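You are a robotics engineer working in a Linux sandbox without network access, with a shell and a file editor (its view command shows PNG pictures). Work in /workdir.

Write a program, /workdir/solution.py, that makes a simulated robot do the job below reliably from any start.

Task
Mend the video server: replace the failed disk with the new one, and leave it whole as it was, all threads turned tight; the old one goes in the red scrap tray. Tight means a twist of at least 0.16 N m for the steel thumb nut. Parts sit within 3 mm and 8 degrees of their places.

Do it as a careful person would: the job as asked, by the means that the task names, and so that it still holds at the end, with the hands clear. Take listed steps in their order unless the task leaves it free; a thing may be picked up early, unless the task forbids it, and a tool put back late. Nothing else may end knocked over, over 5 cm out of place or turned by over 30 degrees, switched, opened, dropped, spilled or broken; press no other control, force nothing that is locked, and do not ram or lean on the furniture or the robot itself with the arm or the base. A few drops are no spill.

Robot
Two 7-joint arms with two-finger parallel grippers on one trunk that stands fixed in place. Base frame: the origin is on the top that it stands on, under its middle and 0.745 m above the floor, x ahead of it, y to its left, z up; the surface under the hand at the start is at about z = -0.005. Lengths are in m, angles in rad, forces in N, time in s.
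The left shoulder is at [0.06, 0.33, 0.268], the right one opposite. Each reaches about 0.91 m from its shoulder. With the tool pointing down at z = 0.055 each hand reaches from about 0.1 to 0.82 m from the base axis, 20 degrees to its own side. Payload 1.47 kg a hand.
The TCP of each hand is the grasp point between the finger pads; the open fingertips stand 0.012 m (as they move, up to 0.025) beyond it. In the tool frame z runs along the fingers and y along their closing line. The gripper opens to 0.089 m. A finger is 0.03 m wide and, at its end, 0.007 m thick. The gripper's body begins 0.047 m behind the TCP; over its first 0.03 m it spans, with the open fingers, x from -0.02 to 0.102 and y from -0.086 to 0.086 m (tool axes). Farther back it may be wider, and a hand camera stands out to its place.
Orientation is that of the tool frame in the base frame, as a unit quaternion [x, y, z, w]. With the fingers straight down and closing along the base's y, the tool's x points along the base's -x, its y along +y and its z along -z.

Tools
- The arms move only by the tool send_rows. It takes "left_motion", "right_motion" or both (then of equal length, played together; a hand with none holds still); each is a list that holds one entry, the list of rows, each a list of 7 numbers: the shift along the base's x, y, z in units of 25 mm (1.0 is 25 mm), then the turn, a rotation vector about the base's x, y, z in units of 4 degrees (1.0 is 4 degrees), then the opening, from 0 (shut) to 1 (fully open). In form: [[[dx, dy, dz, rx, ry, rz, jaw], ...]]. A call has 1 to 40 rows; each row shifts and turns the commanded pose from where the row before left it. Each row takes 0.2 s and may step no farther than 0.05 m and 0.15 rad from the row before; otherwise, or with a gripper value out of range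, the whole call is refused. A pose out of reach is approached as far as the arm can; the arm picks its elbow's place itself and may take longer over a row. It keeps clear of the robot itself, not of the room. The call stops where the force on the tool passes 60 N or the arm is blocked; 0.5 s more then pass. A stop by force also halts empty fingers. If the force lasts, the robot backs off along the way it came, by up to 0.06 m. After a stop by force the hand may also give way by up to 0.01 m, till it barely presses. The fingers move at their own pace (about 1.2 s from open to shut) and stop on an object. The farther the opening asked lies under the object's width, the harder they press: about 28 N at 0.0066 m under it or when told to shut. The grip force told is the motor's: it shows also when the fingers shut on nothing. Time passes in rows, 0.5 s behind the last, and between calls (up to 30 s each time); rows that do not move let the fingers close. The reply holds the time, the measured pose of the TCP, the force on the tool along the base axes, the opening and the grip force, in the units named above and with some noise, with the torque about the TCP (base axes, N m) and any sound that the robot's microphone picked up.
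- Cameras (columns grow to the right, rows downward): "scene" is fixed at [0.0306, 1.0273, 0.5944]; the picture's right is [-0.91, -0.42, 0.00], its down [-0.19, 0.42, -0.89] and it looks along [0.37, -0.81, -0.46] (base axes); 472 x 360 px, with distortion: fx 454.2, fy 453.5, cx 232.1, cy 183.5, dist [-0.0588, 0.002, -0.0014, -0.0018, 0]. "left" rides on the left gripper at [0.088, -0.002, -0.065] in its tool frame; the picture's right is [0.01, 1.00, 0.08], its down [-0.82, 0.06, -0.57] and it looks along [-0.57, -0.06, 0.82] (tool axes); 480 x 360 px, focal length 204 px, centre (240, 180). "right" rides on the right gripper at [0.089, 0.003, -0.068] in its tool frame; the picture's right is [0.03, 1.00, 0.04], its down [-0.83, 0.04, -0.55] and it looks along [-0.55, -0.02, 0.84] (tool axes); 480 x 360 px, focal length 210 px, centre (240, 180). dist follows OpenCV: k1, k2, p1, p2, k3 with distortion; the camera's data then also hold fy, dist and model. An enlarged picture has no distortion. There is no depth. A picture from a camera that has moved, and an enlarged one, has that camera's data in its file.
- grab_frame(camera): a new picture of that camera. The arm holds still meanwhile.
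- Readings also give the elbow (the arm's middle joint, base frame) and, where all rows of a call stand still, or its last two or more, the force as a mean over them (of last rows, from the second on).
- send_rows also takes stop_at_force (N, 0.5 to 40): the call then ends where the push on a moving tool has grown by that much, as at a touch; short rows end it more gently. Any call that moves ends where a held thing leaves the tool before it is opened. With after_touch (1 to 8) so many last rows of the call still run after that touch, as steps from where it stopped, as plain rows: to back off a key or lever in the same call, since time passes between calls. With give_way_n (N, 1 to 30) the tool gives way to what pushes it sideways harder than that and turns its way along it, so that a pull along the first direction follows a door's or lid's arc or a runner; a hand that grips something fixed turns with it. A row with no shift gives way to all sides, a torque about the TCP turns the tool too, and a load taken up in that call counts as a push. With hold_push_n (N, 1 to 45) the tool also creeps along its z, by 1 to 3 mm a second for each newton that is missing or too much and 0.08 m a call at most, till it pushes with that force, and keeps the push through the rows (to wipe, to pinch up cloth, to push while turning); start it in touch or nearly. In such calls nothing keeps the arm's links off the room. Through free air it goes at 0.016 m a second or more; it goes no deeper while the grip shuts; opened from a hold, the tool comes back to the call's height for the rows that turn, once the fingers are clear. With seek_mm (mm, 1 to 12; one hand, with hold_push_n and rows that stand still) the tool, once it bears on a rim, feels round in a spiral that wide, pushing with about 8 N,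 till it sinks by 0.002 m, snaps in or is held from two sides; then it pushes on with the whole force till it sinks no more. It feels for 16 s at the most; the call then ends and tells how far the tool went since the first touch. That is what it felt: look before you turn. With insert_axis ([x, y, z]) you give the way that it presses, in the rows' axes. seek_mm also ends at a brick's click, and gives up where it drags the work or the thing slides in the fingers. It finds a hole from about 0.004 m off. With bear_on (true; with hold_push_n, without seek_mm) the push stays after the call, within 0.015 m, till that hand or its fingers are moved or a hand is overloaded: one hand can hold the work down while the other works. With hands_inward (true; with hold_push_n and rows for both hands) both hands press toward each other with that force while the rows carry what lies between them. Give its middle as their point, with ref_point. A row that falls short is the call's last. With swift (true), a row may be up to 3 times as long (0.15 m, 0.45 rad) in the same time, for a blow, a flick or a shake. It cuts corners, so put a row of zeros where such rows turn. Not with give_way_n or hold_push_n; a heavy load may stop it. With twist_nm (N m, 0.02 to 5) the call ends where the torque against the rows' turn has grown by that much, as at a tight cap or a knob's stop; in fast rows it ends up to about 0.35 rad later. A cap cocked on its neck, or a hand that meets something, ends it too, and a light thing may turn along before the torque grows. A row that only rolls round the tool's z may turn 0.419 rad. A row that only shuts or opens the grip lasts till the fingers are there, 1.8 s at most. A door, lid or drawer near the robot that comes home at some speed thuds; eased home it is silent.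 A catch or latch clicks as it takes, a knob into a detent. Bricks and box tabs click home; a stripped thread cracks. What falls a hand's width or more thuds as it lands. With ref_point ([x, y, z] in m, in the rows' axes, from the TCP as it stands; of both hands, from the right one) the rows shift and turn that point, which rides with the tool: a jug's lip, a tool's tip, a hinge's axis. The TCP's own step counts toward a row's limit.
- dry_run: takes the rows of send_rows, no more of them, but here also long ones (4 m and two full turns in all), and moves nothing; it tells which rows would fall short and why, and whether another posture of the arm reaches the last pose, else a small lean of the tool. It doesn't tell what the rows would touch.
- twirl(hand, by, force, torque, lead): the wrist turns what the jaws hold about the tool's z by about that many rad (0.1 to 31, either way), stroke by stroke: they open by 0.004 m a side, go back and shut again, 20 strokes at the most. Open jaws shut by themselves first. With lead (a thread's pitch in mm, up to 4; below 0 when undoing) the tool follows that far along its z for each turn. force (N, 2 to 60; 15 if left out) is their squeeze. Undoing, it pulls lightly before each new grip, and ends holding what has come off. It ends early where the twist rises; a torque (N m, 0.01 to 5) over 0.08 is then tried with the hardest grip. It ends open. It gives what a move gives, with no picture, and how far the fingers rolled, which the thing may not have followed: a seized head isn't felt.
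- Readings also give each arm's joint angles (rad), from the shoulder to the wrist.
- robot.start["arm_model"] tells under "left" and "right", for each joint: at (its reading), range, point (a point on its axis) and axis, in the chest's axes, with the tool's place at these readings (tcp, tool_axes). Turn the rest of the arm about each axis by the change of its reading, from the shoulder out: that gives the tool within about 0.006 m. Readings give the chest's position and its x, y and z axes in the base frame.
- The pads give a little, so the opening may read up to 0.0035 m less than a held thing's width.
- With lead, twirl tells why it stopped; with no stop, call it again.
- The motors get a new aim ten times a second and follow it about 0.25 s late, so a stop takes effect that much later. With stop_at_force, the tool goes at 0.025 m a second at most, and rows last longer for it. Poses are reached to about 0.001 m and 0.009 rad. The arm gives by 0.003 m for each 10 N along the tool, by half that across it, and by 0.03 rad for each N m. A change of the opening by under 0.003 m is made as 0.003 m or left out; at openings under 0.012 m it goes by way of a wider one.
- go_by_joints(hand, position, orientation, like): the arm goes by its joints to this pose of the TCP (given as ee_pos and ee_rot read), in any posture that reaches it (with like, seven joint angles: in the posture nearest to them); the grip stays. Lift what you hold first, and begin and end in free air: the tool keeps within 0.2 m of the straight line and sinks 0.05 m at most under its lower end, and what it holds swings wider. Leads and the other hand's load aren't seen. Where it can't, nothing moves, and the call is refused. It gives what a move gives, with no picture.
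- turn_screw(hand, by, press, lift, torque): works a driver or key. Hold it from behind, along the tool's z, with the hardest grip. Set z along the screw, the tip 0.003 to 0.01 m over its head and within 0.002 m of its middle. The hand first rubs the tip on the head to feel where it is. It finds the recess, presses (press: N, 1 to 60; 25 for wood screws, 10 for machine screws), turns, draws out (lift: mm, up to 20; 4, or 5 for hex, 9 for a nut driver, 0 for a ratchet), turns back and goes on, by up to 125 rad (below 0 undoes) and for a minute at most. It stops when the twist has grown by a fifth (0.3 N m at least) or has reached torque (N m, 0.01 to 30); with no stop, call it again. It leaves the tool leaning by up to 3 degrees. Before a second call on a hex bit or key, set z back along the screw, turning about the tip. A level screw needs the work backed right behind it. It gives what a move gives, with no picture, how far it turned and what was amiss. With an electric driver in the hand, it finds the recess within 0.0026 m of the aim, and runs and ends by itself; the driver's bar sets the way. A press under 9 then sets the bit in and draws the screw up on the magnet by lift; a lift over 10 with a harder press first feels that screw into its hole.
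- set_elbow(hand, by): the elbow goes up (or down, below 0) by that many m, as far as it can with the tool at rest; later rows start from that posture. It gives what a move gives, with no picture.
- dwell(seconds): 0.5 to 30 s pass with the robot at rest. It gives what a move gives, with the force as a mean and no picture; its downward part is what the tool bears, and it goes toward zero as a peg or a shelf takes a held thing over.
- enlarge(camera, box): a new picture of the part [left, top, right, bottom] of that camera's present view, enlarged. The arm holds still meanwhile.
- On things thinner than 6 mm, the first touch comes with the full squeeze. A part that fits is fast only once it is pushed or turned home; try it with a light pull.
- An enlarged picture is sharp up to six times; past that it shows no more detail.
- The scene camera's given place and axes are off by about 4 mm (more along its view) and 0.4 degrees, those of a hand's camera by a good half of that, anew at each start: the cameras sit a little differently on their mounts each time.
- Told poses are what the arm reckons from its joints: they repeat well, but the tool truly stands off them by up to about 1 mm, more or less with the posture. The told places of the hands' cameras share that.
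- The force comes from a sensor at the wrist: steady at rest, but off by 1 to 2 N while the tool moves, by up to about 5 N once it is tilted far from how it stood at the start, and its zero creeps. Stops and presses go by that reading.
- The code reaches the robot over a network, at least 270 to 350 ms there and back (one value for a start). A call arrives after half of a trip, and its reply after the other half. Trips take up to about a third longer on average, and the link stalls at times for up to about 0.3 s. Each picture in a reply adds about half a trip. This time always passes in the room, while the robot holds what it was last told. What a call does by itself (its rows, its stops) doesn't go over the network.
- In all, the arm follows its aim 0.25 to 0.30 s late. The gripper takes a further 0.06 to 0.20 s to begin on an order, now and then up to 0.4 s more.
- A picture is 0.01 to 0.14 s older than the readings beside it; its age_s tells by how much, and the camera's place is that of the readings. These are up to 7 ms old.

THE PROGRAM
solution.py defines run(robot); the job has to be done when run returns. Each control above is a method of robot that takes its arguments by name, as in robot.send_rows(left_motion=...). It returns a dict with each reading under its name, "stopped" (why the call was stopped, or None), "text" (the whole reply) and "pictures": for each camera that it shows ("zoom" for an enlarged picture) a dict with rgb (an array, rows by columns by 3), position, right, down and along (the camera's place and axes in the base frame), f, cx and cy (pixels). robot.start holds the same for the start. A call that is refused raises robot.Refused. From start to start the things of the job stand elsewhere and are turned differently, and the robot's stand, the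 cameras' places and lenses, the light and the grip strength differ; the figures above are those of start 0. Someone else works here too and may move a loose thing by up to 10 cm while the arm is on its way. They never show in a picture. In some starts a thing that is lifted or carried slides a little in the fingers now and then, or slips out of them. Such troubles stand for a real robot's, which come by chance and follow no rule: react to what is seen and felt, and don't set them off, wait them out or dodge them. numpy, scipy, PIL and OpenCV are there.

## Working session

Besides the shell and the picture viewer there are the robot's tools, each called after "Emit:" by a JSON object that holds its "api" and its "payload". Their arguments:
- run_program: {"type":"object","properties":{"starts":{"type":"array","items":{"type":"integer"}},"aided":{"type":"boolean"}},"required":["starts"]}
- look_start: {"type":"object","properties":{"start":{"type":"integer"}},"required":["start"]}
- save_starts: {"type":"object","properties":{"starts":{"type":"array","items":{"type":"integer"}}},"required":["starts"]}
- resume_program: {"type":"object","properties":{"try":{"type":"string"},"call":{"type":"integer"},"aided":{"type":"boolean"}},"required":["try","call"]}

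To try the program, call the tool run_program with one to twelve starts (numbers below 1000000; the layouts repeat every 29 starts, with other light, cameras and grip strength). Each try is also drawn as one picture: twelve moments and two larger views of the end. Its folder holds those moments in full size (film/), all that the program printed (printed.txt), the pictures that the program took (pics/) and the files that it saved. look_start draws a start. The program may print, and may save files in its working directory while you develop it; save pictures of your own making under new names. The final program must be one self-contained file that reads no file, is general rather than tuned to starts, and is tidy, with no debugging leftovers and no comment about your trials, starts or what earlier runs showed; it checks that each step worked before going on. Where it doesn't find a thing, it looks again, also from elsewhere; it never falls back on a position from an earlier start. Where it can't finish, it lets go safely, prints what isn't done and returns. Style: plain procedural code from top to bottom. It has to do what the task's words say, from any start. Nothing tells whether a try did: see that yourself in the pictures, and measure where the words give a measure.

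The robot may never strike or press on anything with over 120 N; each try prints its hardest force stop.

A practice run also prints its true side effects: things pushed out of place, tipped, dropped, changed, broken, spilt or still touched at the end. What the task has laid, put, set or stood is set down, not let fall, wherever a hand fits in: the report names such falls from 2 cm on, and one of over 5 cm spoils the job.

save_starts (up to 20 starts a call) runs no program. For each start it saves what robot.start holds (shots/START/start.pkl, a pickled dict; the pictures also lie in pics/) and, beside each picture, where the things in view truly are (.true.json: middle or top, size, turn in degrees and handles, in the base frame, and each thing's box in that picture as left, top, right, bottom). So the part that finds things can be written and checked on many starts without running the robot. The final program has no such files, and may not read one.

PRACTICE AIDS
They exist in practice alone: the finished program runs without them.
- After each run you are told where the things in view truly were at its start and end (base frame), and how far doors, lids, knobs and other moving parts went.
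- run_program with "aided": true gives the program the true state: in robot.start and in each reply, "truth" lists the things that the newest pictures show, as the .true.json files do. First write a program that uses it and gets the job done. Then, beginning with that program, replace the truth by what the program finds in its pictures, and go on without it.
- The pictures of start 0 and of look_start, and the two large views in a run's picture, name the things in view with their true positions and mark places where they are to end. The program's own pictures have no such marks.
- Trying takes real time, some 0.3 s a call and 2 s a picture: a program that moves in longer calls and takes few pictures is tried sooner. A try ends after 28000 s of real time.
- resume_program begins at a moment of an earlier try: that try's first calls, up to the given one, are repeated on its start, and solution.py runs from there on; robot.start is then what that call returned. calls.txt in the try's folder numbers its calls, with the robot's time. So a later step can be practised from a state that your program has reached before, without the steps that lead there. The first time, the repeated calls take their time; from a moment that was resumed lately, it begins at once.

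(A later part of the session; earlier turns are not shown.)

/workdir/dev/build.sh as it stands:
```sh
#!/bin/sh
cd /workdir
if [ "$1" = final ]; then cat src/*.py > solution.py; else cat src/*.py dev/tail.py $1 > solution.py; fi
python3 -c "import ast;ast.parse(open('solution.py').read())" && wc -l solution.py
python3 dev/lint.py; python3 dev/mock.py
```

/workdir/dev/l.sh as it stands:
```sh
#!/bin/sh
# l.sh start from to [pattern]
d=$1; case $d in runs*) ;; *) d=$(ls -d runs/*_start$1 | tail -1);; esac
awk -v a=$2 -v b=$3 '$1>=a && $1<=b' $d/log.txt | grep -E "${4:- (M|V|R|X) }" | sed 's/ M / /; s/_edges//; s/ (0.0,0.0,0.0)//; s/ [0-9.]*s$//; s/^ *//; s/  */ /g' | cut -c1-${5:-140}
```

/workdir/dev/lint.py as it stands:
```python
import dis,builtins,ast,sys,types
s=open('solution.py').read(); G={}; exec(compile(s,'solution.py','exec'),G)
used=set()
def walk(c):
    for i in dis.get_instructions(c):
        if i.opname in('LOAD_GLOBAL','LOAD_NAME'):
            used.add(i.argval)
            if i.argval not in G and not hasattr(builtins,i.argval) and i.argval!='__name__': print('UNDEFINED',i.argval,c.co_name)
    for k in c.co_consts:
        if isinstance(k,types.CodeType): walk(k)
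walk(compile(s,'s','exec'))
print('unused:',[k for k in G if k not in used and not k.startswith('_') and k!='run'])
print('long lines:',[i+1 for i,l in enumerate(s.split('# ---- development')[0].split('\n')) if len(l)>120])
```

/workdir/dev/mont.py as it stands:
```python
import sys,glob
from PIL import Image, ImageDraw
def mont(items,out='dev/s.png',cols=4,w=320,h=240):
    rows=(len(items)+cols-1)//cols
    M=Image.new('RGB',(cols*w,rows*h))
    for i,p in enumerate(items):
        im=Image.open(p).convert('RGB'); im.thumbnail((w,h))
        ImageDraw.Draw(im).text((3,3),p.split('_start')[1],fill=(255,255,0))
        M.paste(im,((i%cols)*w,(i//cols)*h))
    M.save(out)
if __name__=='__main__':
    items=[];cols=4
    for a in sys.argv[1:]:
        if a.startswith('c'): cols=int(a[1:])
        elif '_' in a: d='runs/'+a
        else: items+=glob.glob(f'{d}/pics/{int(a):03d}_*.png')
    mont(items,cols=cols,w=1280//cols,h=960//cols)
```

```bash
cd /workdir; d=$(ls -d runs/*_start2018 | tail -1); echo $d; sh dev/l.sh $d 0 400 "land<tip_nut|land<pick|stances| X |held_nut|grasp|land<set|hardest" 130 | head -60
```

```text
runs/052_start2018
8 191 R stances_at_nut 24 ['(271.590,0.000,0.000)', '(256.590,0.000,0.000)', '(-73.410,0.000,0.000)']
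16 216 l land<pick_up_nut (306.9,252.8,25.0) (271.5,0.1,-0.1) F(0.0,0.0,1.2) T-0.01 w35.9 
18 218 l set_jaw<grasp (306.0,252.5,26.1) (271.6,0.2,-0.1) F(-0.5,-0.3,0.5) T0.00 w23.3 
21 225 X TROUBLE the left nut slipped out of the fingers
28 235 R stances_at_nut 26 ['(271.567,0.000,0.000)', '(256.567,0.000,0.000)', '(181.567,0.000,0.000)']
36 260 l land<pick_up_nut (316.3,256.4,24.9) (271.6,-0.2,-0.1) F(0.0,-0.4,1.3) T0.02 w35.5 
38 263 l set_jaw<grasp (316.2,256.4,25.8) (271.6,-0.2,-0.0) F(-0.1,-0.1,0.5) T0.00 w24.1 
46 292 l land<tip_nut (335.5,366.1,23.4) (89.7,69.5,-0.4) F(0.9,0.7,2.4) T-0.15 w24.1 
59 313 R stances_at_nut 46 ['(89.304,0.000,0.000)', '(-90.696,0.000,0.000)', '(271.567,0.000,0.000)']
67 335 l land<pick_up_nut (336.8,346.9,24.7) (89.4,-0.1,-0.1) F(-0.1,-0.5,1.6) T0.00 w35.5 
69 338 l set_jaw<grasp (336.8,346.9,25.5) (89.4,-0.2,-0.1) F(-0.8,-0.6,2.1) T0.00 w23.7 
73 344 X TROUBLE the left nut slipped out of the fingers
85 362 R stances_at_nut 44 ['(52.833,0.000,0.000)', '(-127.167,0.000,0.000)', '(271.606,0.000,0.000)']
93 390 l land<pick_up_nut (325.1,374.1,25.0) (52.9,0.1,-0.4) F(-0.9,-1.3,3.1) T0.03 w35.9 
95 392 l set_jaw<grasp (325.1,374.3,25.9) (52.9,0.1,-0.5) F(-0.6,-0.4,0.7) T0.00 w23.7 
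101 406 l land<tip_nut (335.6,366.2,29.0) (90.0,44.7,-0.3) F(0.0,-0.2,2.1) T-0.02 w23.7 
107 418 R stances_at_nut 42 ['(271.606,0.000,0.000)', '(256.606,0.000,0.000)', '(241.606,0.000,0.000)']
115 438 l land<pick_up_nut (337.4,359.0,25.1) (271.8,0.2,-0.3) F(0.1,1.1,3.0) T0.03 w35.5 
117 441 l set_jaw<grasp (336.9,358.8,25.9) (271.8,0.2,-0.5) F(0.0,-0.2,0.8) T0.01 w23.3 
118 441 R held_nut (-0.1,0.1,-10.8)
124 463 l land<set_down (365.3,260.5,25.4) (271.8,0.2,-0.5) F(-0.3,-0.4,2.6) T-0.02 w23.3 
129 474 R stances_at_nut 24 ['(271.606,0.000,0.000)', '(256.606,0.000,0.000)', '(241.606,0.000,0.000)']
137 498 l land<pick_up_nut (365.5,261.5,25.2) (271.5,-0.2,-0.5) F(-0.1,-0.2,2.3) T0.00 w35.9 
139 501 l set_jaw<grasp (364.9,261.6,26.1) (271.5,0.0,-0.6) F(0.0,-0.4,1.3) T0.00 w23.3 
140 501 R held_nut (0.7,0.0,-10.7)
146 528 X TROUBLE planted
153 543 R stances_at_nut 20 ['(271.531,0.000,0.000)', '(91.531,0.000,0.000)', '(-28.469,0.000,0.000)']
161 562 l land<pick_up_nut (471.6,335.2,24.5) (271.6,-0.4,-0.6) F(-0.1,-1.0,2.8) T0.01 w35.9 
163 564 l set_jaw<grasp (471.6,335.4,26.0) (271.6,-0.3,-0.5) F(-0.3,-0.6,1.9) T0.00 w23.3 
171 591 l land<tip_nut (335.5,365.8,37.3) (90.2,-0.6,-0.6) F(-1.5,-0.9,3.7) T0.02 w23.3 
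177 602 R stances_at_nut 40 ['(271.531,0.000,0.000)', '(256.531,0.000,0.000)', '(241.531,0.000,0.000)']
185 622 l land<pick_up_nut (337.0,365.3,25.2) (271.3,-0.1,-0.6) F(-0.4,-0.5,3.1) T0.01 w35.5 
187 625 l set_jaw<grasp (336.6,365.6,26.2) (271.3,0.0,-0.6) F(-0.1,-0.7,1.0) T0.00 w23.3 
188 625 R held_nut (0.1,0.1,-11.0)
194 647 l land<set_down (365.5,261.0,25.2) (271.3,0.0,-0.6) F(-2.2,-0.6,5.1) T-0.01 w23.3 
```

```bash
cd /workdir; d=runs/052_start2018; sh dev/l.sh $d 142 165 " M " 130; ls $d/pics | grep png | tr '\n' ' ' | tail -c 330; python3 - <<'EOF'
import glob
fs=sorted(glob.glob('/workdir/runs/052_start2018/pics/*.png'))
n=[f for f in fs if 'left' in f]
print(n[-4:])
i=fs.index(n[-2])
import sys; sys.path.insert(0,'/workdir/dev')
from mont import mont
mont([n[-3]]+fs[i:i+5],cols=3,w=426,h=320)
EOF
```

```text
142 507 l move<rise (364.3,261.6,255.3) (271.5,0.0,-0.6) F(-0.3,-0.4,0.4) T0.00 w23.3 
143 514 l move<travel (471.8,336.2,255.3) (30.0,-0.1,-0.6) F(-0.2,-0.6,0.2) T0.01 w23.3 
144 524 l lower<travel (470.6,336.1,27.9) (30.1,-0.1,-0.6) F(-0.4,-0.5,0.5) T0.00 w23.3 
145 526 l set_jaw<let_go (470.6,336.0,27.9) (30.1,-0.1,-0.6) F(-0.2,-0.4,1.1) T0.01 w35.9 
146 528 l move<rise (470.7,335.8,255.5) (30.1,-0.1,-0.6) F(0.0,-0.5,1.1) T-0.01 w35.9 
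147 531 l move<travel (294.5,35.1,287.8) (91.8,-0.2,-0.9) F(-0.2,-0.2,0.9) T0.01 w88.8 
149 534 l move<travel (349.0,179.3,254.5) (18.6,-0.1,-0.8) F(-0.1,-0.4,0.8) T0.00 w50.0 
151 543 l move<travel (435.4,336.7,365.1) (306.3,-0.0,-0.5) F(0.0,-0.5,0.9) T0.00 w88.8 
155 546 l move<travel (469.0,336.2,254.3) (271.5,-0.4,-0.7) F(-0.2,-0.6,0.9) T0.00 w50.0 
157 556 l lower<reach_loose_nut (469.2,337.1,62.4) (271.6,-0.3,-0.7) F(0.0,-0.4,1.1) T0.00 w50.0 
159 558 l move<travel (471.8,335.7,62.6) (271.6,-0.3,-0.5) F(-0.2,-0.2,0.9) T0.00 w35.9 
160 561 l lower<land (472.1,334.8,24.8) (271.6,-0.3,-0.7) F(-0.5,-0.2,1.2) T0.00 w35.9 STOP 4 
161 562 l land<pick_up_nut (471.6,335.2,24.5) (271.6,-0.4,-0.6) F(-0.1,-1.0,2.8) T0.01 w35.9 
162 563 l move<travel (471.6,335.4,25.6) (271.6,-0.3,-0.7) F(-0.1,-0.4,0.9) T0.00 w35.9 
163 564 l set_jaw<grasp (471.6,335.4,26.0) (271.6,-0.3,-0.5) F(-0.3,-0.6,1.9) T0.00 w23.3 
164 567 l lifts_free<pick_up_nut (471.0,335.3,34.7) (271.6,-0.3,-0.7) F(-0.3,-0.5,0.3) T0.00 w23.3 
165 570 l move<rise (471.0,335.4,256.1) (271.6,0.0,-0.6) F(-0.2,-0.2,0.2) T0.00 w23.3 
.png 193_zoom.png 194_zoom.png 198_zoom.png 200_zoom.png 218_left.png 219_zoom.png 222_zoom.png 224_zoom.png 231_zoom.png 242_left.png 243_zoom.png 246_zoom.png 249_zoom.png 255_zoom.png 264_zoom.png 266_zoom.png 268_left.png 269_zoom.png 272_zoom.png 275_zoom.png 294_left.png 295_zoom.png 298_zoom.png 300_zoom.png 307_zoom.png ['/workdir/runs/052_start2018/pics/218_left.png', '/workdir/runs/052_start2018/pics/242_left.png', '/workdir/runs/052_start2018/pics/268_left.png', '/workdir/runs/052_start2018/pics/294_left.png']
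```

View /workdir/dev/s.png

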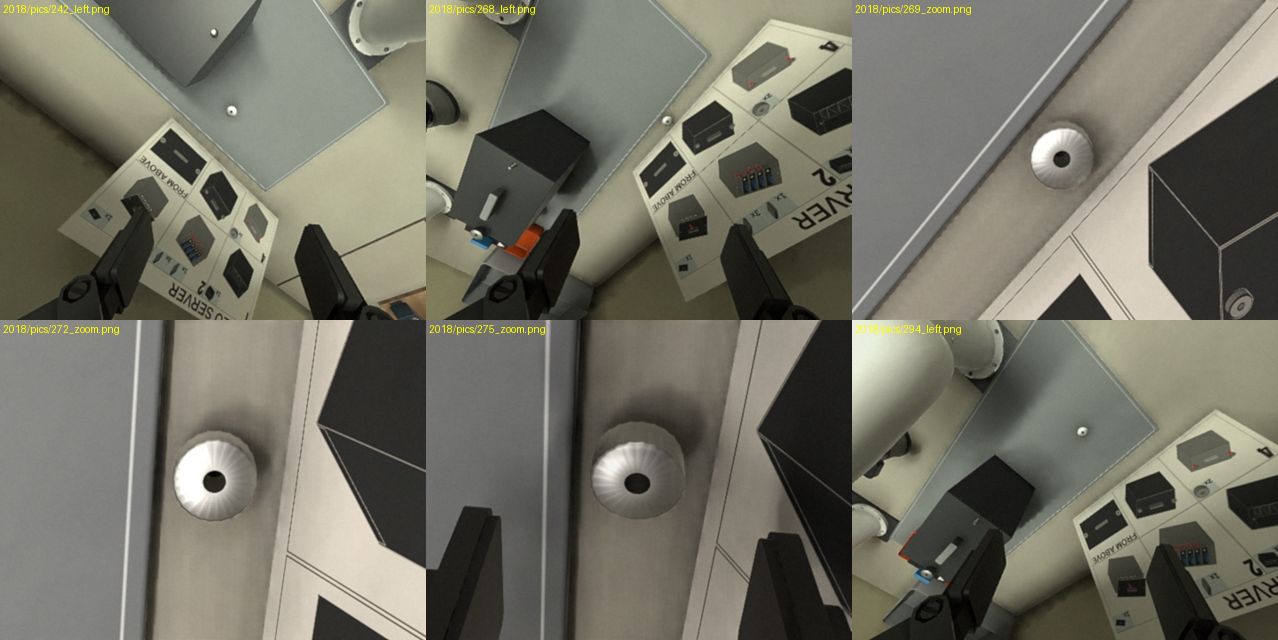

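```bash
cd /workdir; sh dev/build.sh
```

```text
1308 solution.py
unused: []
long lines: []
mock: 223 calls 570s: The server is mended.
mock faults ok
```

Emit:
{"api": "run_program", "payload": {"starts": [2020,2021,2022,2023,2024,2030,2031,2032,2033,2034,2035,2036]}}

```text
start 2020: the program ran to its end; ended at 1010 s after 351 calls; force stops 0; side effects: none; picture: runs/053_start2020/film.png
truly, at the start (base frame, m): server lid middle [0.342, 0.134, 0.2], turned -83.0 degrees; new disk middle [0.338, -0.064, 0.087], turned 91.0 degrees; steel thumb nut middle [0.331, 0.228, 0.199], turned -83.0 degrees; steel thumb nut middle [0.354, 0.041, 0.199], turned -83.0 degrees; red scrap tray top [0.338, -0.217, 0.007], turned 90.0 degrees; steel power box middle [0.521, 0.129, 0.77], turned -89.0 degrees; green kitting board middle [0.521, 0.129, 0.732], turned -89.0 degrees; terminal block middle [0.418, 0.327, 0.745], turned -89.0 degrees; terminal block middle [0.418, 0.364, 0.745], turned -89.0 degrees; red scrap tray middle [0.338, -0.217, 0.02], turned 90.0 degrees; video server middle [0.342, 0.134, 0.102], turned -83.0 degrees; terminal block middle [0.417, 0.401, 0.745], turned -89.0 degrees; terminal block middle [0.417, 0.438, 0.745], turned -89.0 degrees
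truly, at the end (base frame, m): server lid middle [0.343, 0.135, 0.2], turned -83.0 degrees; steel thumb nut middle [0.333, 0.228, 0.199], turned -22.0 degrees; steel thumb nut middle [0.355, 0.041, 0.199], turned -30.0 degrees; failed disk middle [0.336, -0.217, 0.091], turned -90.0 degrees; red scrap tray top [0.338, -0.217, 0.006], turned 90.0 degrees; red scrap tray middle [0.338, -0.217, 0.019], turned 90.0 degrees; teal t-shirt middle [0.528, -0.477, 0.037], its own corners (two of the hem, then the upper outer ends) [[0.529, -0.606, -0.002], [0.505, -0.466, -0.002], [0.656, -0.575, -0.002], [0.468, -0.553, -0.002]], the middle of its top edge [0.558, -0.344, 0.001], 13% lying open; server leaflet middle [0.617, 0.427, 0.125], turned -91.0 degrees; grey tote middle [0.549, -0.476, 0.036], turned 1.0 degrees; terminal block middle [0.417, 0.438, 0.745], turned -89.0 degrees; video server middle [0.344, 0.135, 0.102], turned -83.0 degrees; terminal block middle [0.417, 0.401, 0.745], turned -89.0 degrees; terminal block middle [0.418, 0.364, 0.745], turned -89.0 degrees
screwing on the right nut: the right nut slid in the fingers
The server is mended.

start 2021: the program ran to its end; ended at 889 s after 316 calls; force stops 1, the hardest at 60 N; side effects: none; picture: runs/053_start2021/film.png
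truly, at the start (base frame, m): server lid middle [0.325, 0.134, 0.206], turned -88.0 degrees; new disk middle [0.316, -0.055, 0.093], turned 92.0 degrees; steel thumb nut middle [0.322, 0.228, 0.205], turned -88.0 degrees; steel thumb nut middle [0.328, 0.04, 0.205], turned -88.0 degrees; red scrap tray top [0.327, -0.212, 0.013], turned 95.0 degrees; terminal block middle [0.385, 0.338, 0.751], turned -88.0 degrees; steel power box middle [0.493, 0.142, 0.776], turned -88.0 degrees; green kitting board middle [0.493, 0.142, 0.738], turned -88.0 degrees; terminal block middle [0.383, 0.375, 0.751], turned -88.0 degrees; relay middle [0.392, -0.077, 0.753], turned -88.0 degrees; brass thumb nut middle [0.395, -0.147, 0.747], turned -88.0 degrees; video server middle [0.325, 0.134, 0.108], turned -88.0 degrees; terminal block middle [0.382, 0.412, 0.751], turned -88.0 degrees; red scrap tray middle [0.327, -0.212, 0.027], turned 95.0 degrees; terminal block middle [0.38, 0.449, 0.751], turned -88.0 degrees; terminal block middle [0.379, 0.486, 0.751], turned -88.0 degrees
truly, at the end (base frame, m): server lid middle [0.326, 0.134, 0.206], turned -88.0 degrees; steel thumb nut middle [0.321, 0.228, 0.205], turned -39.0 degrees; steel thumb nut middle [0.328, 0.04, 0.205], turned -20.0 degrees; failed disk middle [0.327, -0.212, 0.097], turned -85.0 degrees; red scrap tray top [0.327, -0.211, 0.013], turned 95.0 degrees; red scrap tray middle [0.327, -0.211, 0.027], turned 95.0 degrees; server leaflet middle [0.58, 0.516, 0.131], turned -85.0 degrees; teal t-shirt middle [0.517, -0.462, 0.044], its own corners (two of the hem, then the upper outer ends) [[0.521, -0.591, 0.004], [0.493, -0.452, 0.004], [0.647, -0.557, 0.004], [0.459, -0.541, 0.004]], the middle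 of its top edge [0.543, -0.329, 0.007], 13% lying open; grey tote middle [0.537, -0.461, 0.045], turned 2.0 degrees; terminal block middle [0.379, 0.486, 0.751], turned -88.0 degrees; terminal block middle [0.38, 0.449, 0.751], turned -88.0 degrees; terminal block middle [0.377, 0.523, 0.751], turned -88.0 degrees; terminal block middle [0.382, 0.412, 0.751], turned -88.0 degrees; video server middle [0.325, 0.134, 0.108], turned -88.0 degrees; terminal block middle [0.383, 0.375, 0.751], turned -88.0 degrees; terminal block middle [0.385, 0.338, 0.751], turned -88.0 degrees
The server is mended.

start 2022: the program ran to its end; ended at 1391 s after 551 calls; force stops 0; side effects: none; picture: runs/053_start2022/film.png
truly, at the start (base frame, m): server lid middle [0.295, 0.098, 0.205], turned -89.0 degrees; new disk middle [0.297, -0.092, 0.092], turned 91.0 degrees; steel thumb nut middle [0.295, 0.192, 0.204], turned -89.0 degrees; steel thumb nut middle [0.296, 0.004, 0.204], turned -89.0 degrees; red scrap tray top [0.306, -0.229, 0.012], turned -96.0 degrees; video server middle [0.295, 0.098, 0.107], turned -89.0 degrees; green kitting board middle [0.48, 0.099, 0.737], turned -89.0 degrees; steel power box middle [0.48, 0.099, 0.775], turned -89.0 degrees; red scrap tray middle [0.306, -0.229, 0.026], turned -96.0 degrees; terminal block middle [0.379, 0.298, 0.75], turned -89.0 degrees; grey kitting board middle [0.295, 0.098, 0.023], turned -89.0 degrees; terminal block middle [0.378, 0.335, 0.75], turned -89.0 degrees; terminal block middle [0.378, 0.372, 0.75], turned -89.0 degrees; terminal block middle [0.378, 0.409, 0.75], turned -89.0 degrees
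truly, at the end (base frame, m): server lid middle [0.296, 0.099, 0.205], turned -89.0 degrees; steel thumb nut middle [0.294, 0.192, 0.204], turned 122.0 degrees; steel thumb nut middle [0.297, 0.004, 0.204], turned -24.0 degrees; failed disk middle [0.305, -0.228, 0.096], turned -96.0 degrees; red scrap tray top [0.306, -0.229, 0.012], turned -96.0 degrees; red scrap tray middle [0.306, -0.229, 0.026], turned -96.0 degrees; server leaflet middle [0.585, 0.466, 0.13], turned -88.0 degrees; teal t-shirt middle [0.485, -0.506, 0.043], its own corners (two of the hem, then the upper outer ends) [[0.486, -0.635, 0.003], [0.462, -0.495, 0.003], [0.613, -0.604, 0.003], [0.425, -0.583, 0.003]], the middle of its top edge [0.516, -0.374, 0.006], 13% lying open; grey tote middle [0.506, -0.506, 0.042], turned 1.0 degrees; terminal block middle [0.377, 0.483, 0.75], turned -89.0 degrees; terminal block middle [0.377, 0.446, 0.75], turned -89.0 degrees; terminal block middle [0.378, 0.409, 0.75], turned -89.0 degrees; terminal block middle [0.378, 0.372, 0.75], turned -89.0 degrees; terminal block middle [0.378, 0.335, 0.75], turned -89.0 degrees
taking off the lid: the lid slipped out of the fingers
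screwing on the left nut: the left nut slipped out of the fingers
screwing on the left nut: the left nut slipped out of the fingers
screwing on the left nut: the left nut was not found within reach
The server is mended.

start 2023: the program ran to its end; ended at 891 s after 316 calls; force stops 0; side effects: none; picture: runs/053_start2023/film.png
truly, at the start (base frame, m): server lid middle [0.366, 0.103, 0.202], turned -87.0 degrees; new disk middle [0.375, -0.087, 0.089], turned 93.0 degrees; steel thumb nut middle [0.361, 0.197, 0.2], turned -87.0 degrees; steel thumb nut middle [0.37, 0.009, 0.2], turned -87.0 degrees; red scrap tray top [0.4, -0.223, 0.009], turned 99.0 degrees; video server middle [0.366, 0.103, 0.104], turned -87.0 degrees; red scrap tray middle [0.4, -0.223, 0.023], turned 99.0 degrees
truly, at the end (base frame, m): server lid middle [0.366, 0.104, 0.201], turned -87.0 degrees; steel thumb nut middle [0.36, 0.197, 0.2], turned -17.0 degrees; steel thumb nut middle [0.37, 0.009, 0.2], turned -21.0 degrees; failed disk middle [0.4, -0.223, 0.093], turned -81.0 degrees; red scrap tray top [0.4, -0.223, 0.009], turned 99.0 degrees; red scrap tray middle [0.4, -0.223, 0.022], turned 99.0 degrees; server leaflet middle [0.643, 0.468, 0.127], turned -89.0 degrees; teal t-shirt middle [0.58, -0.492, 0.039], its own corners (two of the hem, then the upper outer ends) [[0.586, -0.621, 0.0], [0.557, -0.482, 0.0], [0.712, -0.585, 0.0], [0.523, -0.571, 0.0]], the middle of its top edge [0.605, -0.358, 0.003], 13% lying open
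The server is mended.

start 2024: the program ran to its end; ended at 1102 s after 340 calls; force stops 0; side effects: none; picture: runs/053_start2024/film.png
truly, at the start (base frame, m): server lid middle [0.345, 0.051, 0.2], turned -94.0 degrees; new disk middle [0.333, -0.138, 0.087], turned 86.0 degrees; steel thumb nut middle [0.352, 0.145, 0.199], turned -94.0 degrees; steel thumb nut middle [0.339, -0.043, 0.199], turned -94.0 degrees; red scrap tray top [0.337, -0.286, 0.007], turned 76.0 degrees; video server middle [0.345, 0.051, 0.102], turned -94.0 degrees; grey kitting board middle [0.345, 0.051, 0.018], turned -94.0 degrees
truly, at the end (base frame, m): server lid middle [0.346, 0.052, 0.2], turned -94.0 degrees; steel thumb nut middle [0.353, 0.145, 0.199], turned -20.0 degrees; steel thumb nut middle [0.339, -0.042, 0.199], turned -160.0 degrees; failed disk middle [0.337, -0.286, 0.091], turned -104.0 degrees; red scrap tray top [0.337, -0.286, 0.007], turned 76.0 degrees; red scrap tray middle [0.337, -0.286, 0.021], turned 76.0 degrees; teal t-shirt middle [0.49, -0.565, 0.038], its own corners (two of the hem, then the upper outer ends) [[0.481, -0.694, -0.001], [0.468, -0.552, -0.002], [0.61, -0.673, -0.002], [0.424, -0.637, -0.002]], the middle of its top edge [0.53, -0.435, 0.001], 13% lying open; grey tote middle [0.51, -0.566, 0.041], turned -4.0 degrees; server leaflet middle [0.655, 0.347, 0.125], turned -96.0 degrees
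screwing on the right nut: the right nut slid in the fingers
The server is mended.

start 2030: the program ran to its end; ended at 926 s after 323 calls; force stops 0; side effects: none; picture: runs/053_start2030/film.png
truly, at the start (base frame, m): server lid middle [0.355, 0.097, 0.202], turned -73.0 degrees; new disk middle [0.359, -0.093, 0.089], turned -85.0 degrees; steel thumb nut middle [0.328, 0.187, 0.201], turned -73.0 degrees; steel thumb nut middle [0.382, 0.007, 0.201], turned -73.0 degrees; red scrap tray top [0.373, -0.237, 0.009], turned 96.0 degrees; video server middle [0.355, 0.097, 0.104], turned -73.0 degrees; grey kitting board middle [0.34, 0.096, 0.02], turned -84.0 degrees; red scrap tray middle [0.373, -0.237, 0.021], turned 96.0 degrees
truly, at the end (base frame, m): server lid middle [0.355, 0.098, 0.202], turned -73.0 degrees; steel thumb nut middle [0.328, 0.187, 0.201], turned -1.0 degrees; steel thumb nut middle [0.383, 0.007, 0.201], turned -3.0 degrees; failed disk middle [0.371, -0.238, 0.093], turned -84.0 degrees; red scrap tray top [0.373, -0.237, 0.008], turned 96.0 degrees; red scrap tray middle [0.373, -0.237, 0.021], turned 96.0 degrees; server leaflet middle [0.603, 0.474, 0.127], turned -84.0 degrees; teal t-shirt middle [0.583, -0.488, 0.04], its own corners (two of the hem, then the upper outer ends) [[0.594, -0.617, 0.001], [0.559, -0.479, 0.0], [0.718, -0.575, 0.0], [0.529, -0.57, 0.0]], the middle of its top edge [0.601, -0.353, 0.004], 13% lying open; grey tote middle [0.603, -0.486, 0.043], turned 6.0 degrees
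The server is mended.

start 2031: the program ran to its end; ended at 874 s after 324 calls; force stops 0; side effects: none; picture: runs/053_start2031/film.png
truly, at the start (base frame, m): server lid middle [0.377, 0.136, 0.202], turned -98.0 degrees; new disk middle [0.352, -0.056, 0.09], turned 85.0 degrees; steel thumb nut middle [0.391, 0.229, 0.201], turned -98.0 degrees; steel thumb nut middle [0.364, 0.043, 0.201], turned -98.0 degrees; red scrap tray top [0.34, -0.2, 0.009], turned 88.0 degrees; video server middle [0.377, 0.136, 0.105], turned -98.0 degrees; red scrap tray middle [0.34, -0.2, 0.022], turned 88.0 degrees
truly, at the end (base frame, m): server lid middle [0.377, 0.138, 0.202], turned -98.0 degrees; steel thumb nut middle [0.391, 0.23, 0.201], turned -29.0 degrees; steel thumb nut middle [0.364, 0.044, 0.201], turned -31.0 degrees; failed disk middle [0.34, -0.201, 0.094], turned -93.0 degrees; red scrap tray top [0.34, -0.2, 0.009], turned 88.0 degrees; red scrap tray middle [0.34, -0.2, 0.022], turned 88.0 degrees; teal t-shirt middle [0.502, -0.485, 0.04], its own corners (two of the hem, then the upper outer ends) [[0.491, -0.613, 0.001], [0.48, -0.471, 0.0], [0.62, -0.594, 0.0], [0.436, -0.555, 0.0]], the middle of its top edge [0.545, -0.355, 0.004], 13% lying open; grey tote middle [0.523, -0.486, 0.039], turned -5.0 degrees; video server middle [0.377, 0.137, 0.105], turned -98.0 degrees; server leaflet middle [0.693, 0.445, 0.128], turned -94.0 degrees
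The server is mended.

start 2032: the program ran to its end; ended at 915 s after 324 calls; force stops 0; side effects: none; picture: runs/053_start2032/film.png
truly, at the start (base frame, m): server lid middle [0.325, 0.114, 0.203], turned -86.0 degrees; new disk middle [0.32, -0.104, 0.091], turned 90.0 degrees; steel thumb nut middle [0.319, 0.208, 0.202], turned -86.0 degrees; steel thumb nut middle [0.331, 0.02, 0.202], turned -86.0 degrees; red scrap tray top [0.309, -0.252, 0.01], turned 90.0 degrees; video server middle [0.325, 0.114, 0.106], turned -86.0 degrees; grey kitting board middle [0.32, 0.086, 0.021], turned -90.0 degrees; red scrap tray middle [0.309, -0.252, 0.023], turned 90.0 degrees
truly, at the end (base frame, m): server lid middle [0.324, 0.114, 0.203], turned -86.0 degrees; steel thumb nut middle [0.319, 0.209, 0.202], turned -15.0 degrees; steel thumb nut middle [0.33, 0.021, 0.202], turned -17.0 degrees; failed disk middle [0.308, -0.252, 0.094], turned -90.0 degrees; red scrap tray top [0.309, -0.252, 0.01], turned 90.0 degrees; red scrap tray middle [0.309, -0.252, 0.023], turned 90.0 degrees; server leaflet middle [0.611, 0.448, 0.129], turned -89.0 degrees; teal t-shirt middle [0.506, -0.519, 0.041], its own corners (two of the hem, then the upper outer ends) [[0.505, -0.647, 0.002], [0.483, -0.507, 0.001], [0.632, -0.618, 0.001], [0.445, -0.595, 0.001]], the middle of its top edge [0.537, -0.386, 0.004], 13% lying open; grey tote middle [0.526, -0.518, 0.039], turned 0.0 degrees; video server middle [0.325, 0.115, 0.105], turned -87.0 degrees
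The server is mended.

start 2033: the program ran to its end; ended at 924 s after 308 calls; force stops 0; side effects: none; picture: runs/053_start2033/film.png
truly, at the start (base frame, m): server lid middle [0.335, 0.076, 0.204], turned -83.0 degrees; new disk middle [0.346, -0.143, 0.092], turned 93.0 degrees; steel thumb nut middle [0.323, 0.169, 0.203], turned -83.0 degrees; steel thumb nut middle [0.347, -0.017, 0.203], turned -83.0 degrees; red scrap tray top [0.361, -0.269, 0.012], turned 95.0 degrees; terminal block middle [0.412, 0.251, 0.75], turned -87.0 degrees; terminal block middle [0.41, 0.288, 0.75], turned -87.0 degrees; steel power box middle [0.522, 0.056, 0.775], turned -87.0 degrees; green kitting board middle [0.522, 0.056, 0.737], turned -87.0 degrees; terminal block middle [0.409, 0.325, 0.75], turned -87.0 degrees; terminal block middle [0.407, 0.362, 0.75], turned -87.0 degrees; video server middle [0.335, 0.076, 0.107], turned -83.0 degrees; terminal block middle [0.405, 0.399, 0.75], turned -87.0 degrees
truly, at the end (base frame, m): server lid middle [0.334, 0.077, 0.204], turned -83.0 degrees; steel thumb nut middle [0.323, 0.169, 0.203], turned -11.0 degrees; steel thumb nut middle [0.347, -0.017, 0.203], turned -12.0 degrees; failed disk middle [0.36, -0.27, 0.096], turned -86.0 degrees; red scrap tray top [0.361, -0.269, 0.011], turned 95.0 degrees; red scrap tray middle [0.361, -0.269, 0.026], turned 95.0 degrees; server leaflet middle [0.614, 0.39, 0.13], turned -87.0 degrees; teal t-shirt middle [0.55, -0.549, 0.042], its own corners (two of the hem, then the upper outer ends) [[0.555, -0.678, 0.003], [0.526, -0.539, 0.003], [0.681, -0.642, 0.003], [0.492, -0.628, 0.003]], the middle of its top edge [0.575, -0.415, 0.006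], 13% lying open; terminal block middle [0.405, 0.399, 0.75], turned -87.0 degrees; terminal block middle [0.407, 0.362, 0.75], turned -87.0 degrees
The server is mended.

start 2034: the program ran to its end; ended at 960 s after 331 calls; force stops 0; side effects: none; picture: runs/053_start2034/film.png
truly, at the start (base frame, m): server lid middle [0.346, 0.146, 0.205], turned -78.0 degrees; new disk middle [0.348, -0.03, 0.093], turned 94.0 degrees; steel thumb nut middle [0.327, 0.238, 0.204], turned -78.0 degrees; steel thumb nut middle [0.365, 0.054, 0.204], turned -78.0 degrees; red scrap tray top [0.364, -0.17, 0.012], turned 97.0 degrees; video server middle [0.346, 0.146, 0.108], turned -78.0 degrees; grey kitting board middle [0.336, 0.159, 0.023], turned -86.0 degrees; red scrap tray middle [0.364, -0.17, 0.025], turned 97.0 degrees; teal t-shirt middle [0.56, -0.432, 0.043], its own corners (two of the hem, then the upper outer ends) [[0.568, -0.561, 0.004], [0.536, -0.422, 0.004], [0.693, -0.523, 0.003], [0.504, -0.512, 0.003]], the middle of its top edge [0.583, -0.298, 0.007], 13% lying open
truly, at the end (base frame, m): server lid middle [0.345, 0.145, 0.205], turned -78.0 degrees; steel thumb nut middle [0.327, 0.237, 0.204], turned -9.0 degrees; steel thumb nut middle [0.366, 0.053, 0.204], turned -8.0 degrees; failed disk middle [0.362, -0.17, 0.096], turned -84.0 degrees; red scrap tray top [0.364, -0.171, 0.012], turned 97.0 degrees; red scrap tray middle [0.364, -0.171, 0.025], turned 97.0 degrees; server leaflet middle [0.604, 0.478, 0.131], turned -84.0 degrees; teal t-shirt middle [0.56, -0.432, 0.043], its own corners (two of the hem, then the upper outer ends) [[0.568, -0.561, 0.004], [0.536, -0.422, 0.004], [0.693, -0.523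, 0.003], [0.504, -0.512, 0.003]], the middle of its top edge [0.583, -0.298, 0.007], 13% lying open; grey tote middle [0.581, -0.431, 0.044], turned 4.0 degrees; video server middle [0.346, 0.145, 0.108], turned -78.0 degrees
putting on the lid: the lid slipped out of the fingers
The server is mended.

start 2035: the program ran to its end; ended at 912 s after 322 calls; force stops 0; side effects: none; picture: runs/053_start2035/film.png
truly, at the start (base frame, m): server lid middle [0.39, 0.124, 0.197], turned -94.0 degrees; new disk middle [0.388, -0.044, 0.085], turned 94.0 degrees; steel thumb nut middle [0.396, 0.217, 0.196], turned -94.0 degrees; steel thumb nut middle [0.384, 0.03, 0.196], turned -94.0 degrees; red scrap tray top [0.398, -0.162, 0.004], turned 91.0 degrees; video server middle [0.39, 0.124, 0.1], turned -94.0 degrees
truly, at the end (base frame, m): server lid middle [0.388, 0.124, 0.197], turned -94.0 degrees; steel thumb nut middle [0.393, 0.217, 0.196], turned -21.0 degrees; steel thumb nut middle [0.381, 0.03, 0.196], turned -22.0 degrees; failed disk middle [0.399, -0.164, 0.088], turned -90.0 degrees; red scrap tray top [0.398, -0.162, 0.004], turned 91.0 degrees; red scrap tray middle [0.398, -0.162, 0.017], turned 91.0 degrees; server leaflet middle [0.643, 0.506, 0.123], turned -89.0 degrees; teal t-shirt middle [0.599, -0.446, 0.035], its own corners (two of the hem, then the upper outer ends) [[0.607, -0.575, -0.004], [0.576, -0.436, -0.004], [0.732, -0.537, -0.004], [0.544, -0.526, -0.005]], the middle of its top edge [0.622, -0.312, -0.001], 13% lying open; video server middle [0.387, 0.124, 0.1], turned -94.0 degrees; grey tote middle [0.62, -0.444, 0.038], turned 4.0 degrees
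The server is mended.

start 2036: the program ran to its end; ended at 1145 s after 407 calls; force stops 0; side effects: none; picture: runs/053_start2036/film.png
truly, at the start (base frame, m): server lid middle [0.361, 0.06, 0.202], turned -96.0 degrees; new disk middle [0.347, -0.102, 0.09], turned 87.0 degrees; steel thumb nut middle [0.37, 0.153, 0.201], turned -96.0 degrees; steel thumb nut middle [0.352, -0.034, 0.201], turned -96.0 degrees; red scrap tray top [0.346, -0.246, 0.009], turned 92.0 degrees; video server middle [0.361, 0.06, 0.105], turned -96.0 degrees; red scrap tray middle [0.346, -0.246, 0.022], turned 92.0 degrees; grey kitting board middle [0.356, 0.088, 0.02], turned -93.0 degrees
truly, at the end (base frame, m): server lid middle [0.361, 0.06, 0.202], turned -96.0 degrees; steel thumb nut middle [0.371, 0.154, 0.201], turned -46.0 degrees; steel thumb nut middle [0.351, -0.033, 0.201], turned 68.0 degrees; failed disk middle [0.346, -0.246, 0.093], turned -89.0 degrees; red scrap tray top [0.346, -0.246, 0.009], turned 92.0 degrees; red scrap tray middle [0.346, -0.246, 0.022], turned 92.0 degrees; teal t-shirt middle [0.511, -0.526, 0.04], its own corners (two of the hem, then the upper outer ends) [[0.504, -0.655, 0.001], [0.488, -0.513, 0.001], [0.632, -0.631, 0.001], [0.446, -0.599, 0.0]], the middle of its top edge [0.549, -0.395, 0.004], 13% lying open; grey tote middle [0.531, -0.527, 0.043], turned -3.0 degrees; server leaflet middle [0.671, 0.384, 0.128], turned -92.0 degrees
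putting on the lid: the lid slipped out of the fingers
screwing on the right nut: the right nut slipped out of the fingers
The server is mended.
```

```bash
cd /workdir; for d in runs/053_*; do echo -n "${d#runs/053_start}: "; grep -E "R held_nut" $d/log.txt | sed 's/.*held_nut //' | tr '\n' ' '; echo; done; n=$(grep -m1 "passed its limit" runs/053_start2021/log.txt | awk '{print $1}'); sh dev/l.sh runs/053_start2021 $((n-5)) $((n+4)) "" 330; echo; for d in runs/053_*; do echo -n "${d#runs/053_start}: "; grep -oE "rose to the torque[^|]{0,10}|R feel_level 0.20[0-9]*" $d/log.txt | tail -4 | sed 's/rose to the torque.*/T/; s/R feel_level //' | tr '\n' ' '; echo; done
```

```text
2020: (-0.5,-0.3,-10.1) (-1.8,-0.3,-11.3) (-0.0,-0.3,-10.3) (0.5,-0.3,-10.0) (-0.8,-0.4,-9.9) (-0.5,-0.4,-9.5) 
2021: (1.1,-0.3,-9.2) (1.2,-0.3,-9.0) (1.8,-0.1,-9.1) (1.6,-0.1,-8.7) 
2022: (1.6,-0.0,-8.5) (2.1,0.0,-8.3) (2.3,-0.1,-8.2) (1.8,-0.1,-8.0) (2.0,-0.1,-7.9) 
2023: (0.6,-0.1,-10.2) (0.6,-0.0,-9.8) (-0.1,-0.1,-10.6) (0.2,-0.1,-10.6) 
2024: (0.3,0.3,-9.8) (-2.7,0.2,-13.5) (-0.4,0.4,-9.8) (0.0,0.4,-9.6) (0.3,0.4,-10.1) (0.8,0.4,-9.9) 
2030: (0.5,-0.2,-9.2) (0.6,-0.2,-9.1) (1.3,-0.1,-8.9) (1.4,-0.1,-9.1) 
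2031: (2.8,0.3,-9.5) (2.8,0.3,-9.3) (1.9,0.3,-9.4) (1.9,0.3,-9.0) 
2032: (1.8,0.2,-9.8) (1.9,0.2,-9.4) (1.8,0.2,-9.3) (1.8,0.2,-9.2) 
2033: (-0.5,0.1,-10.0) (-0.6,0.1,-9.8) (0.5,0.2,-10.3) (0.4,0.2,-10.3) 
2034: (-0.3,0.1,-9.9) (-0.2,0.1,-9.7) (0.4,0.1,-10.2) (0.3,0.1,-10.0) 
2035: (0.7,0.0,-9.7) (0.7,0.0,-9.8) (0.3,0.0,-10.2) (0.2,0.0,-9.5) 
2036: (0.2,-0.1,-10.1) (0.7,-0.1,-9.7) (0.8,0.0,-10.0) (0.9,-0.0,-9.9) 
194 522 l lifts_free<pick_up_lid (334.5,458.6,46.1) (90.0,0.0,0.2) F(-0.2,0.1,-1.0) T-0.03 w14.1 
195 524 l move<rise (335.1,458.5,255.6) (90.0,0.0,0.2) F(-0.2,0.3,-0.9) T-0.03 w14.1 
196 529 l move<travel (325.1,124.6,254.9) (91.6,-0.1,0.2) F(-0.1,0.3,-1.0) T-0.03 w14.1 
197 529 V lid (324.7,135.5,227.4) d(-0.1,0.9,-0.6) (1.7,0.4,-0.4) (0.51,0.38,0.34,0.30)
198 532 l move<bring (324.9,123.8,235.9) (91.6,-0.1,0.2) F(-0.2,0.2,-0.9) T-0.02 w14.1 
199 534 l lower<land (326.6,122.9,216.4) (92.1,0.0,-0.2) F(-4.1,-0.3,-0.2) T0.10 w14.1 stopped in row 10 (left hand): the force on the tool passed its limit at 60 N (the readings are from after the stop); the commanded pose is now the measured one
200 536 l land<put_lid_on (326.6,122.8,216.3) (91.9,0.0,-0.2) F(-3.9,0.5,0.8) T0.08 w14.1 
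201 537 l set_jaw<let_go (327.2,123.0,215.2) (91.9,0.1,-0.6) F(-0.3,0.1,0.2) T-0.02 w36.5 
202 538 l move<rise (327.0,123.1,255.6) (92.1,0.3,-0.7) F(-0.2,0.1,0.1) T-0.03 w36.5 
203 539 l move<rise (325.5,123.4,255.4) (91.9,0.1,-0.6) F(-0.6,0.3,0.1) T-0.03 w36.5 

2020: T 0.2041 T 0.2039 
2021: T 0.2044 T 0.2044 
2022: T 0.2045 T 0.2045 
2023: T 0.2041 T 0.2042 
2024: T 0.2038 T 0.2037 
2030: T 0.2044 T 0.2042 
2031: T 0.2042 T 0.2045 
2032: T 0.2042 T 0.2039 
2033: T 0.2038 T 0.2039 
2034: T 0.2041 T 0.2043 
2035: T 0.2039 T 0.2040 
2036: T 0.2039 T 0.2040 
```

```bash
cd /workdir; sh dev/build.sh final; grep -nE "open\(|_log|truth|TODO|debug|start [0-9]|trial" solution.py; grep -n "print(" solution.py; grep -n "#" solution.py | grep -v -- "-----" | cut -c1-150 | sed -n 1,50p; cp solution.py old/solution_final_054.py; rm -rf old/src_v7; cp -r src old/src_v7; md5sum solution.py
```

```text
1241 solution.py
unused: []
long lines: []
mock: 223 calls 570s: The server is mended.
mock faults ok
1211:            print(f"{name}: {trouble}")
1241:    print("Not done: " + ", ".join(name for name, *_ in steps) if steps else "The server is mended.")
19:# Robot
23:TIP = 0.0245            # fingertips beyond the TCP, jaws less than half open
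24:SWING = 125.0           # of the wrist, either way from the middle of its range
26:MOST_BACK, MOST_AHEAD = -25.0, 70.0     # pitch of a hand near the bench: toward its camera, and away from it
27:TABLE = -0.005          # in the base frame, until the true level is felt
28:NEAREST = 0.335         # x from which a hand works freely in front of its shoulder
32:# Server: x runs from its front to its back, y along its studs
35:LID_LEVEL = 0.188       # top of the closed lid over the board
37:FREE_BEHIND = 0.21      # the bench is free this far behind the server's middle
38:LEAFLET_LEAN = 0.085    # room at the hand's height behind a nut that lies at the leaflet's foot
40:STUD_HIGH = 0.011       # over the closed lid
42:DISK_SUNK = 0.0285      # top face of a seated disk under the top of the closed lid
45:# Disk: its arrow points along -x
49:RED, BLUE = 1, -1       # the tabs of a failed and of a sound disk
51:# Thumb nut: a knurled wheel on a narrower collar
55:THREAD = 0.006          # travel from the start of the thread to the seat
57:TIGHT = 0.16            # N m
58:NUT_TILTS = (0, 45, 90, 180)    # at which it can come to rest
60:# Heights of the TCP; levels count from the top of the board under the server
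61:NUT_GRIP = 0.0095       # over a nut's top, to carry it
62:NUT_TWIST = 0.014       # and to turn it
63:LID_GRIP = 0.027        # over the lid's top
64:DISK_GRIP = 0.027       # over a disk's top face
65:CLEAR = 0.255           # passes over the closed server
66:OVERLOOK = 0.365        # gives the hand's camera a wide view
67:HIGH = 0.39             # passes over the open server with a disk
69:# Freedoms of a fit, as rows of (shift, spin)
125:# A model gives, for an eye in the part's own frame, rows of (point, direction) on its visible edges.
351:# An arm's turn is that of its hand: x away from the camera, y the closing line, z toward the wrist.
352:# Its aim (commanded) and its place (measured) are (x, y, z, yaw, pitch, roll).
353:# A thing that it holds keeps, as its spot, where the TCP had it last.
594:    # The hand settles a little after a move; the camera's place tells where it is now.
844:        stroke(arm, -1, twist_nm=TIGHT)     # a nut that has barely caught is first run onto its thread
f493076240a66585518feb65d0224a95  solution.py
```

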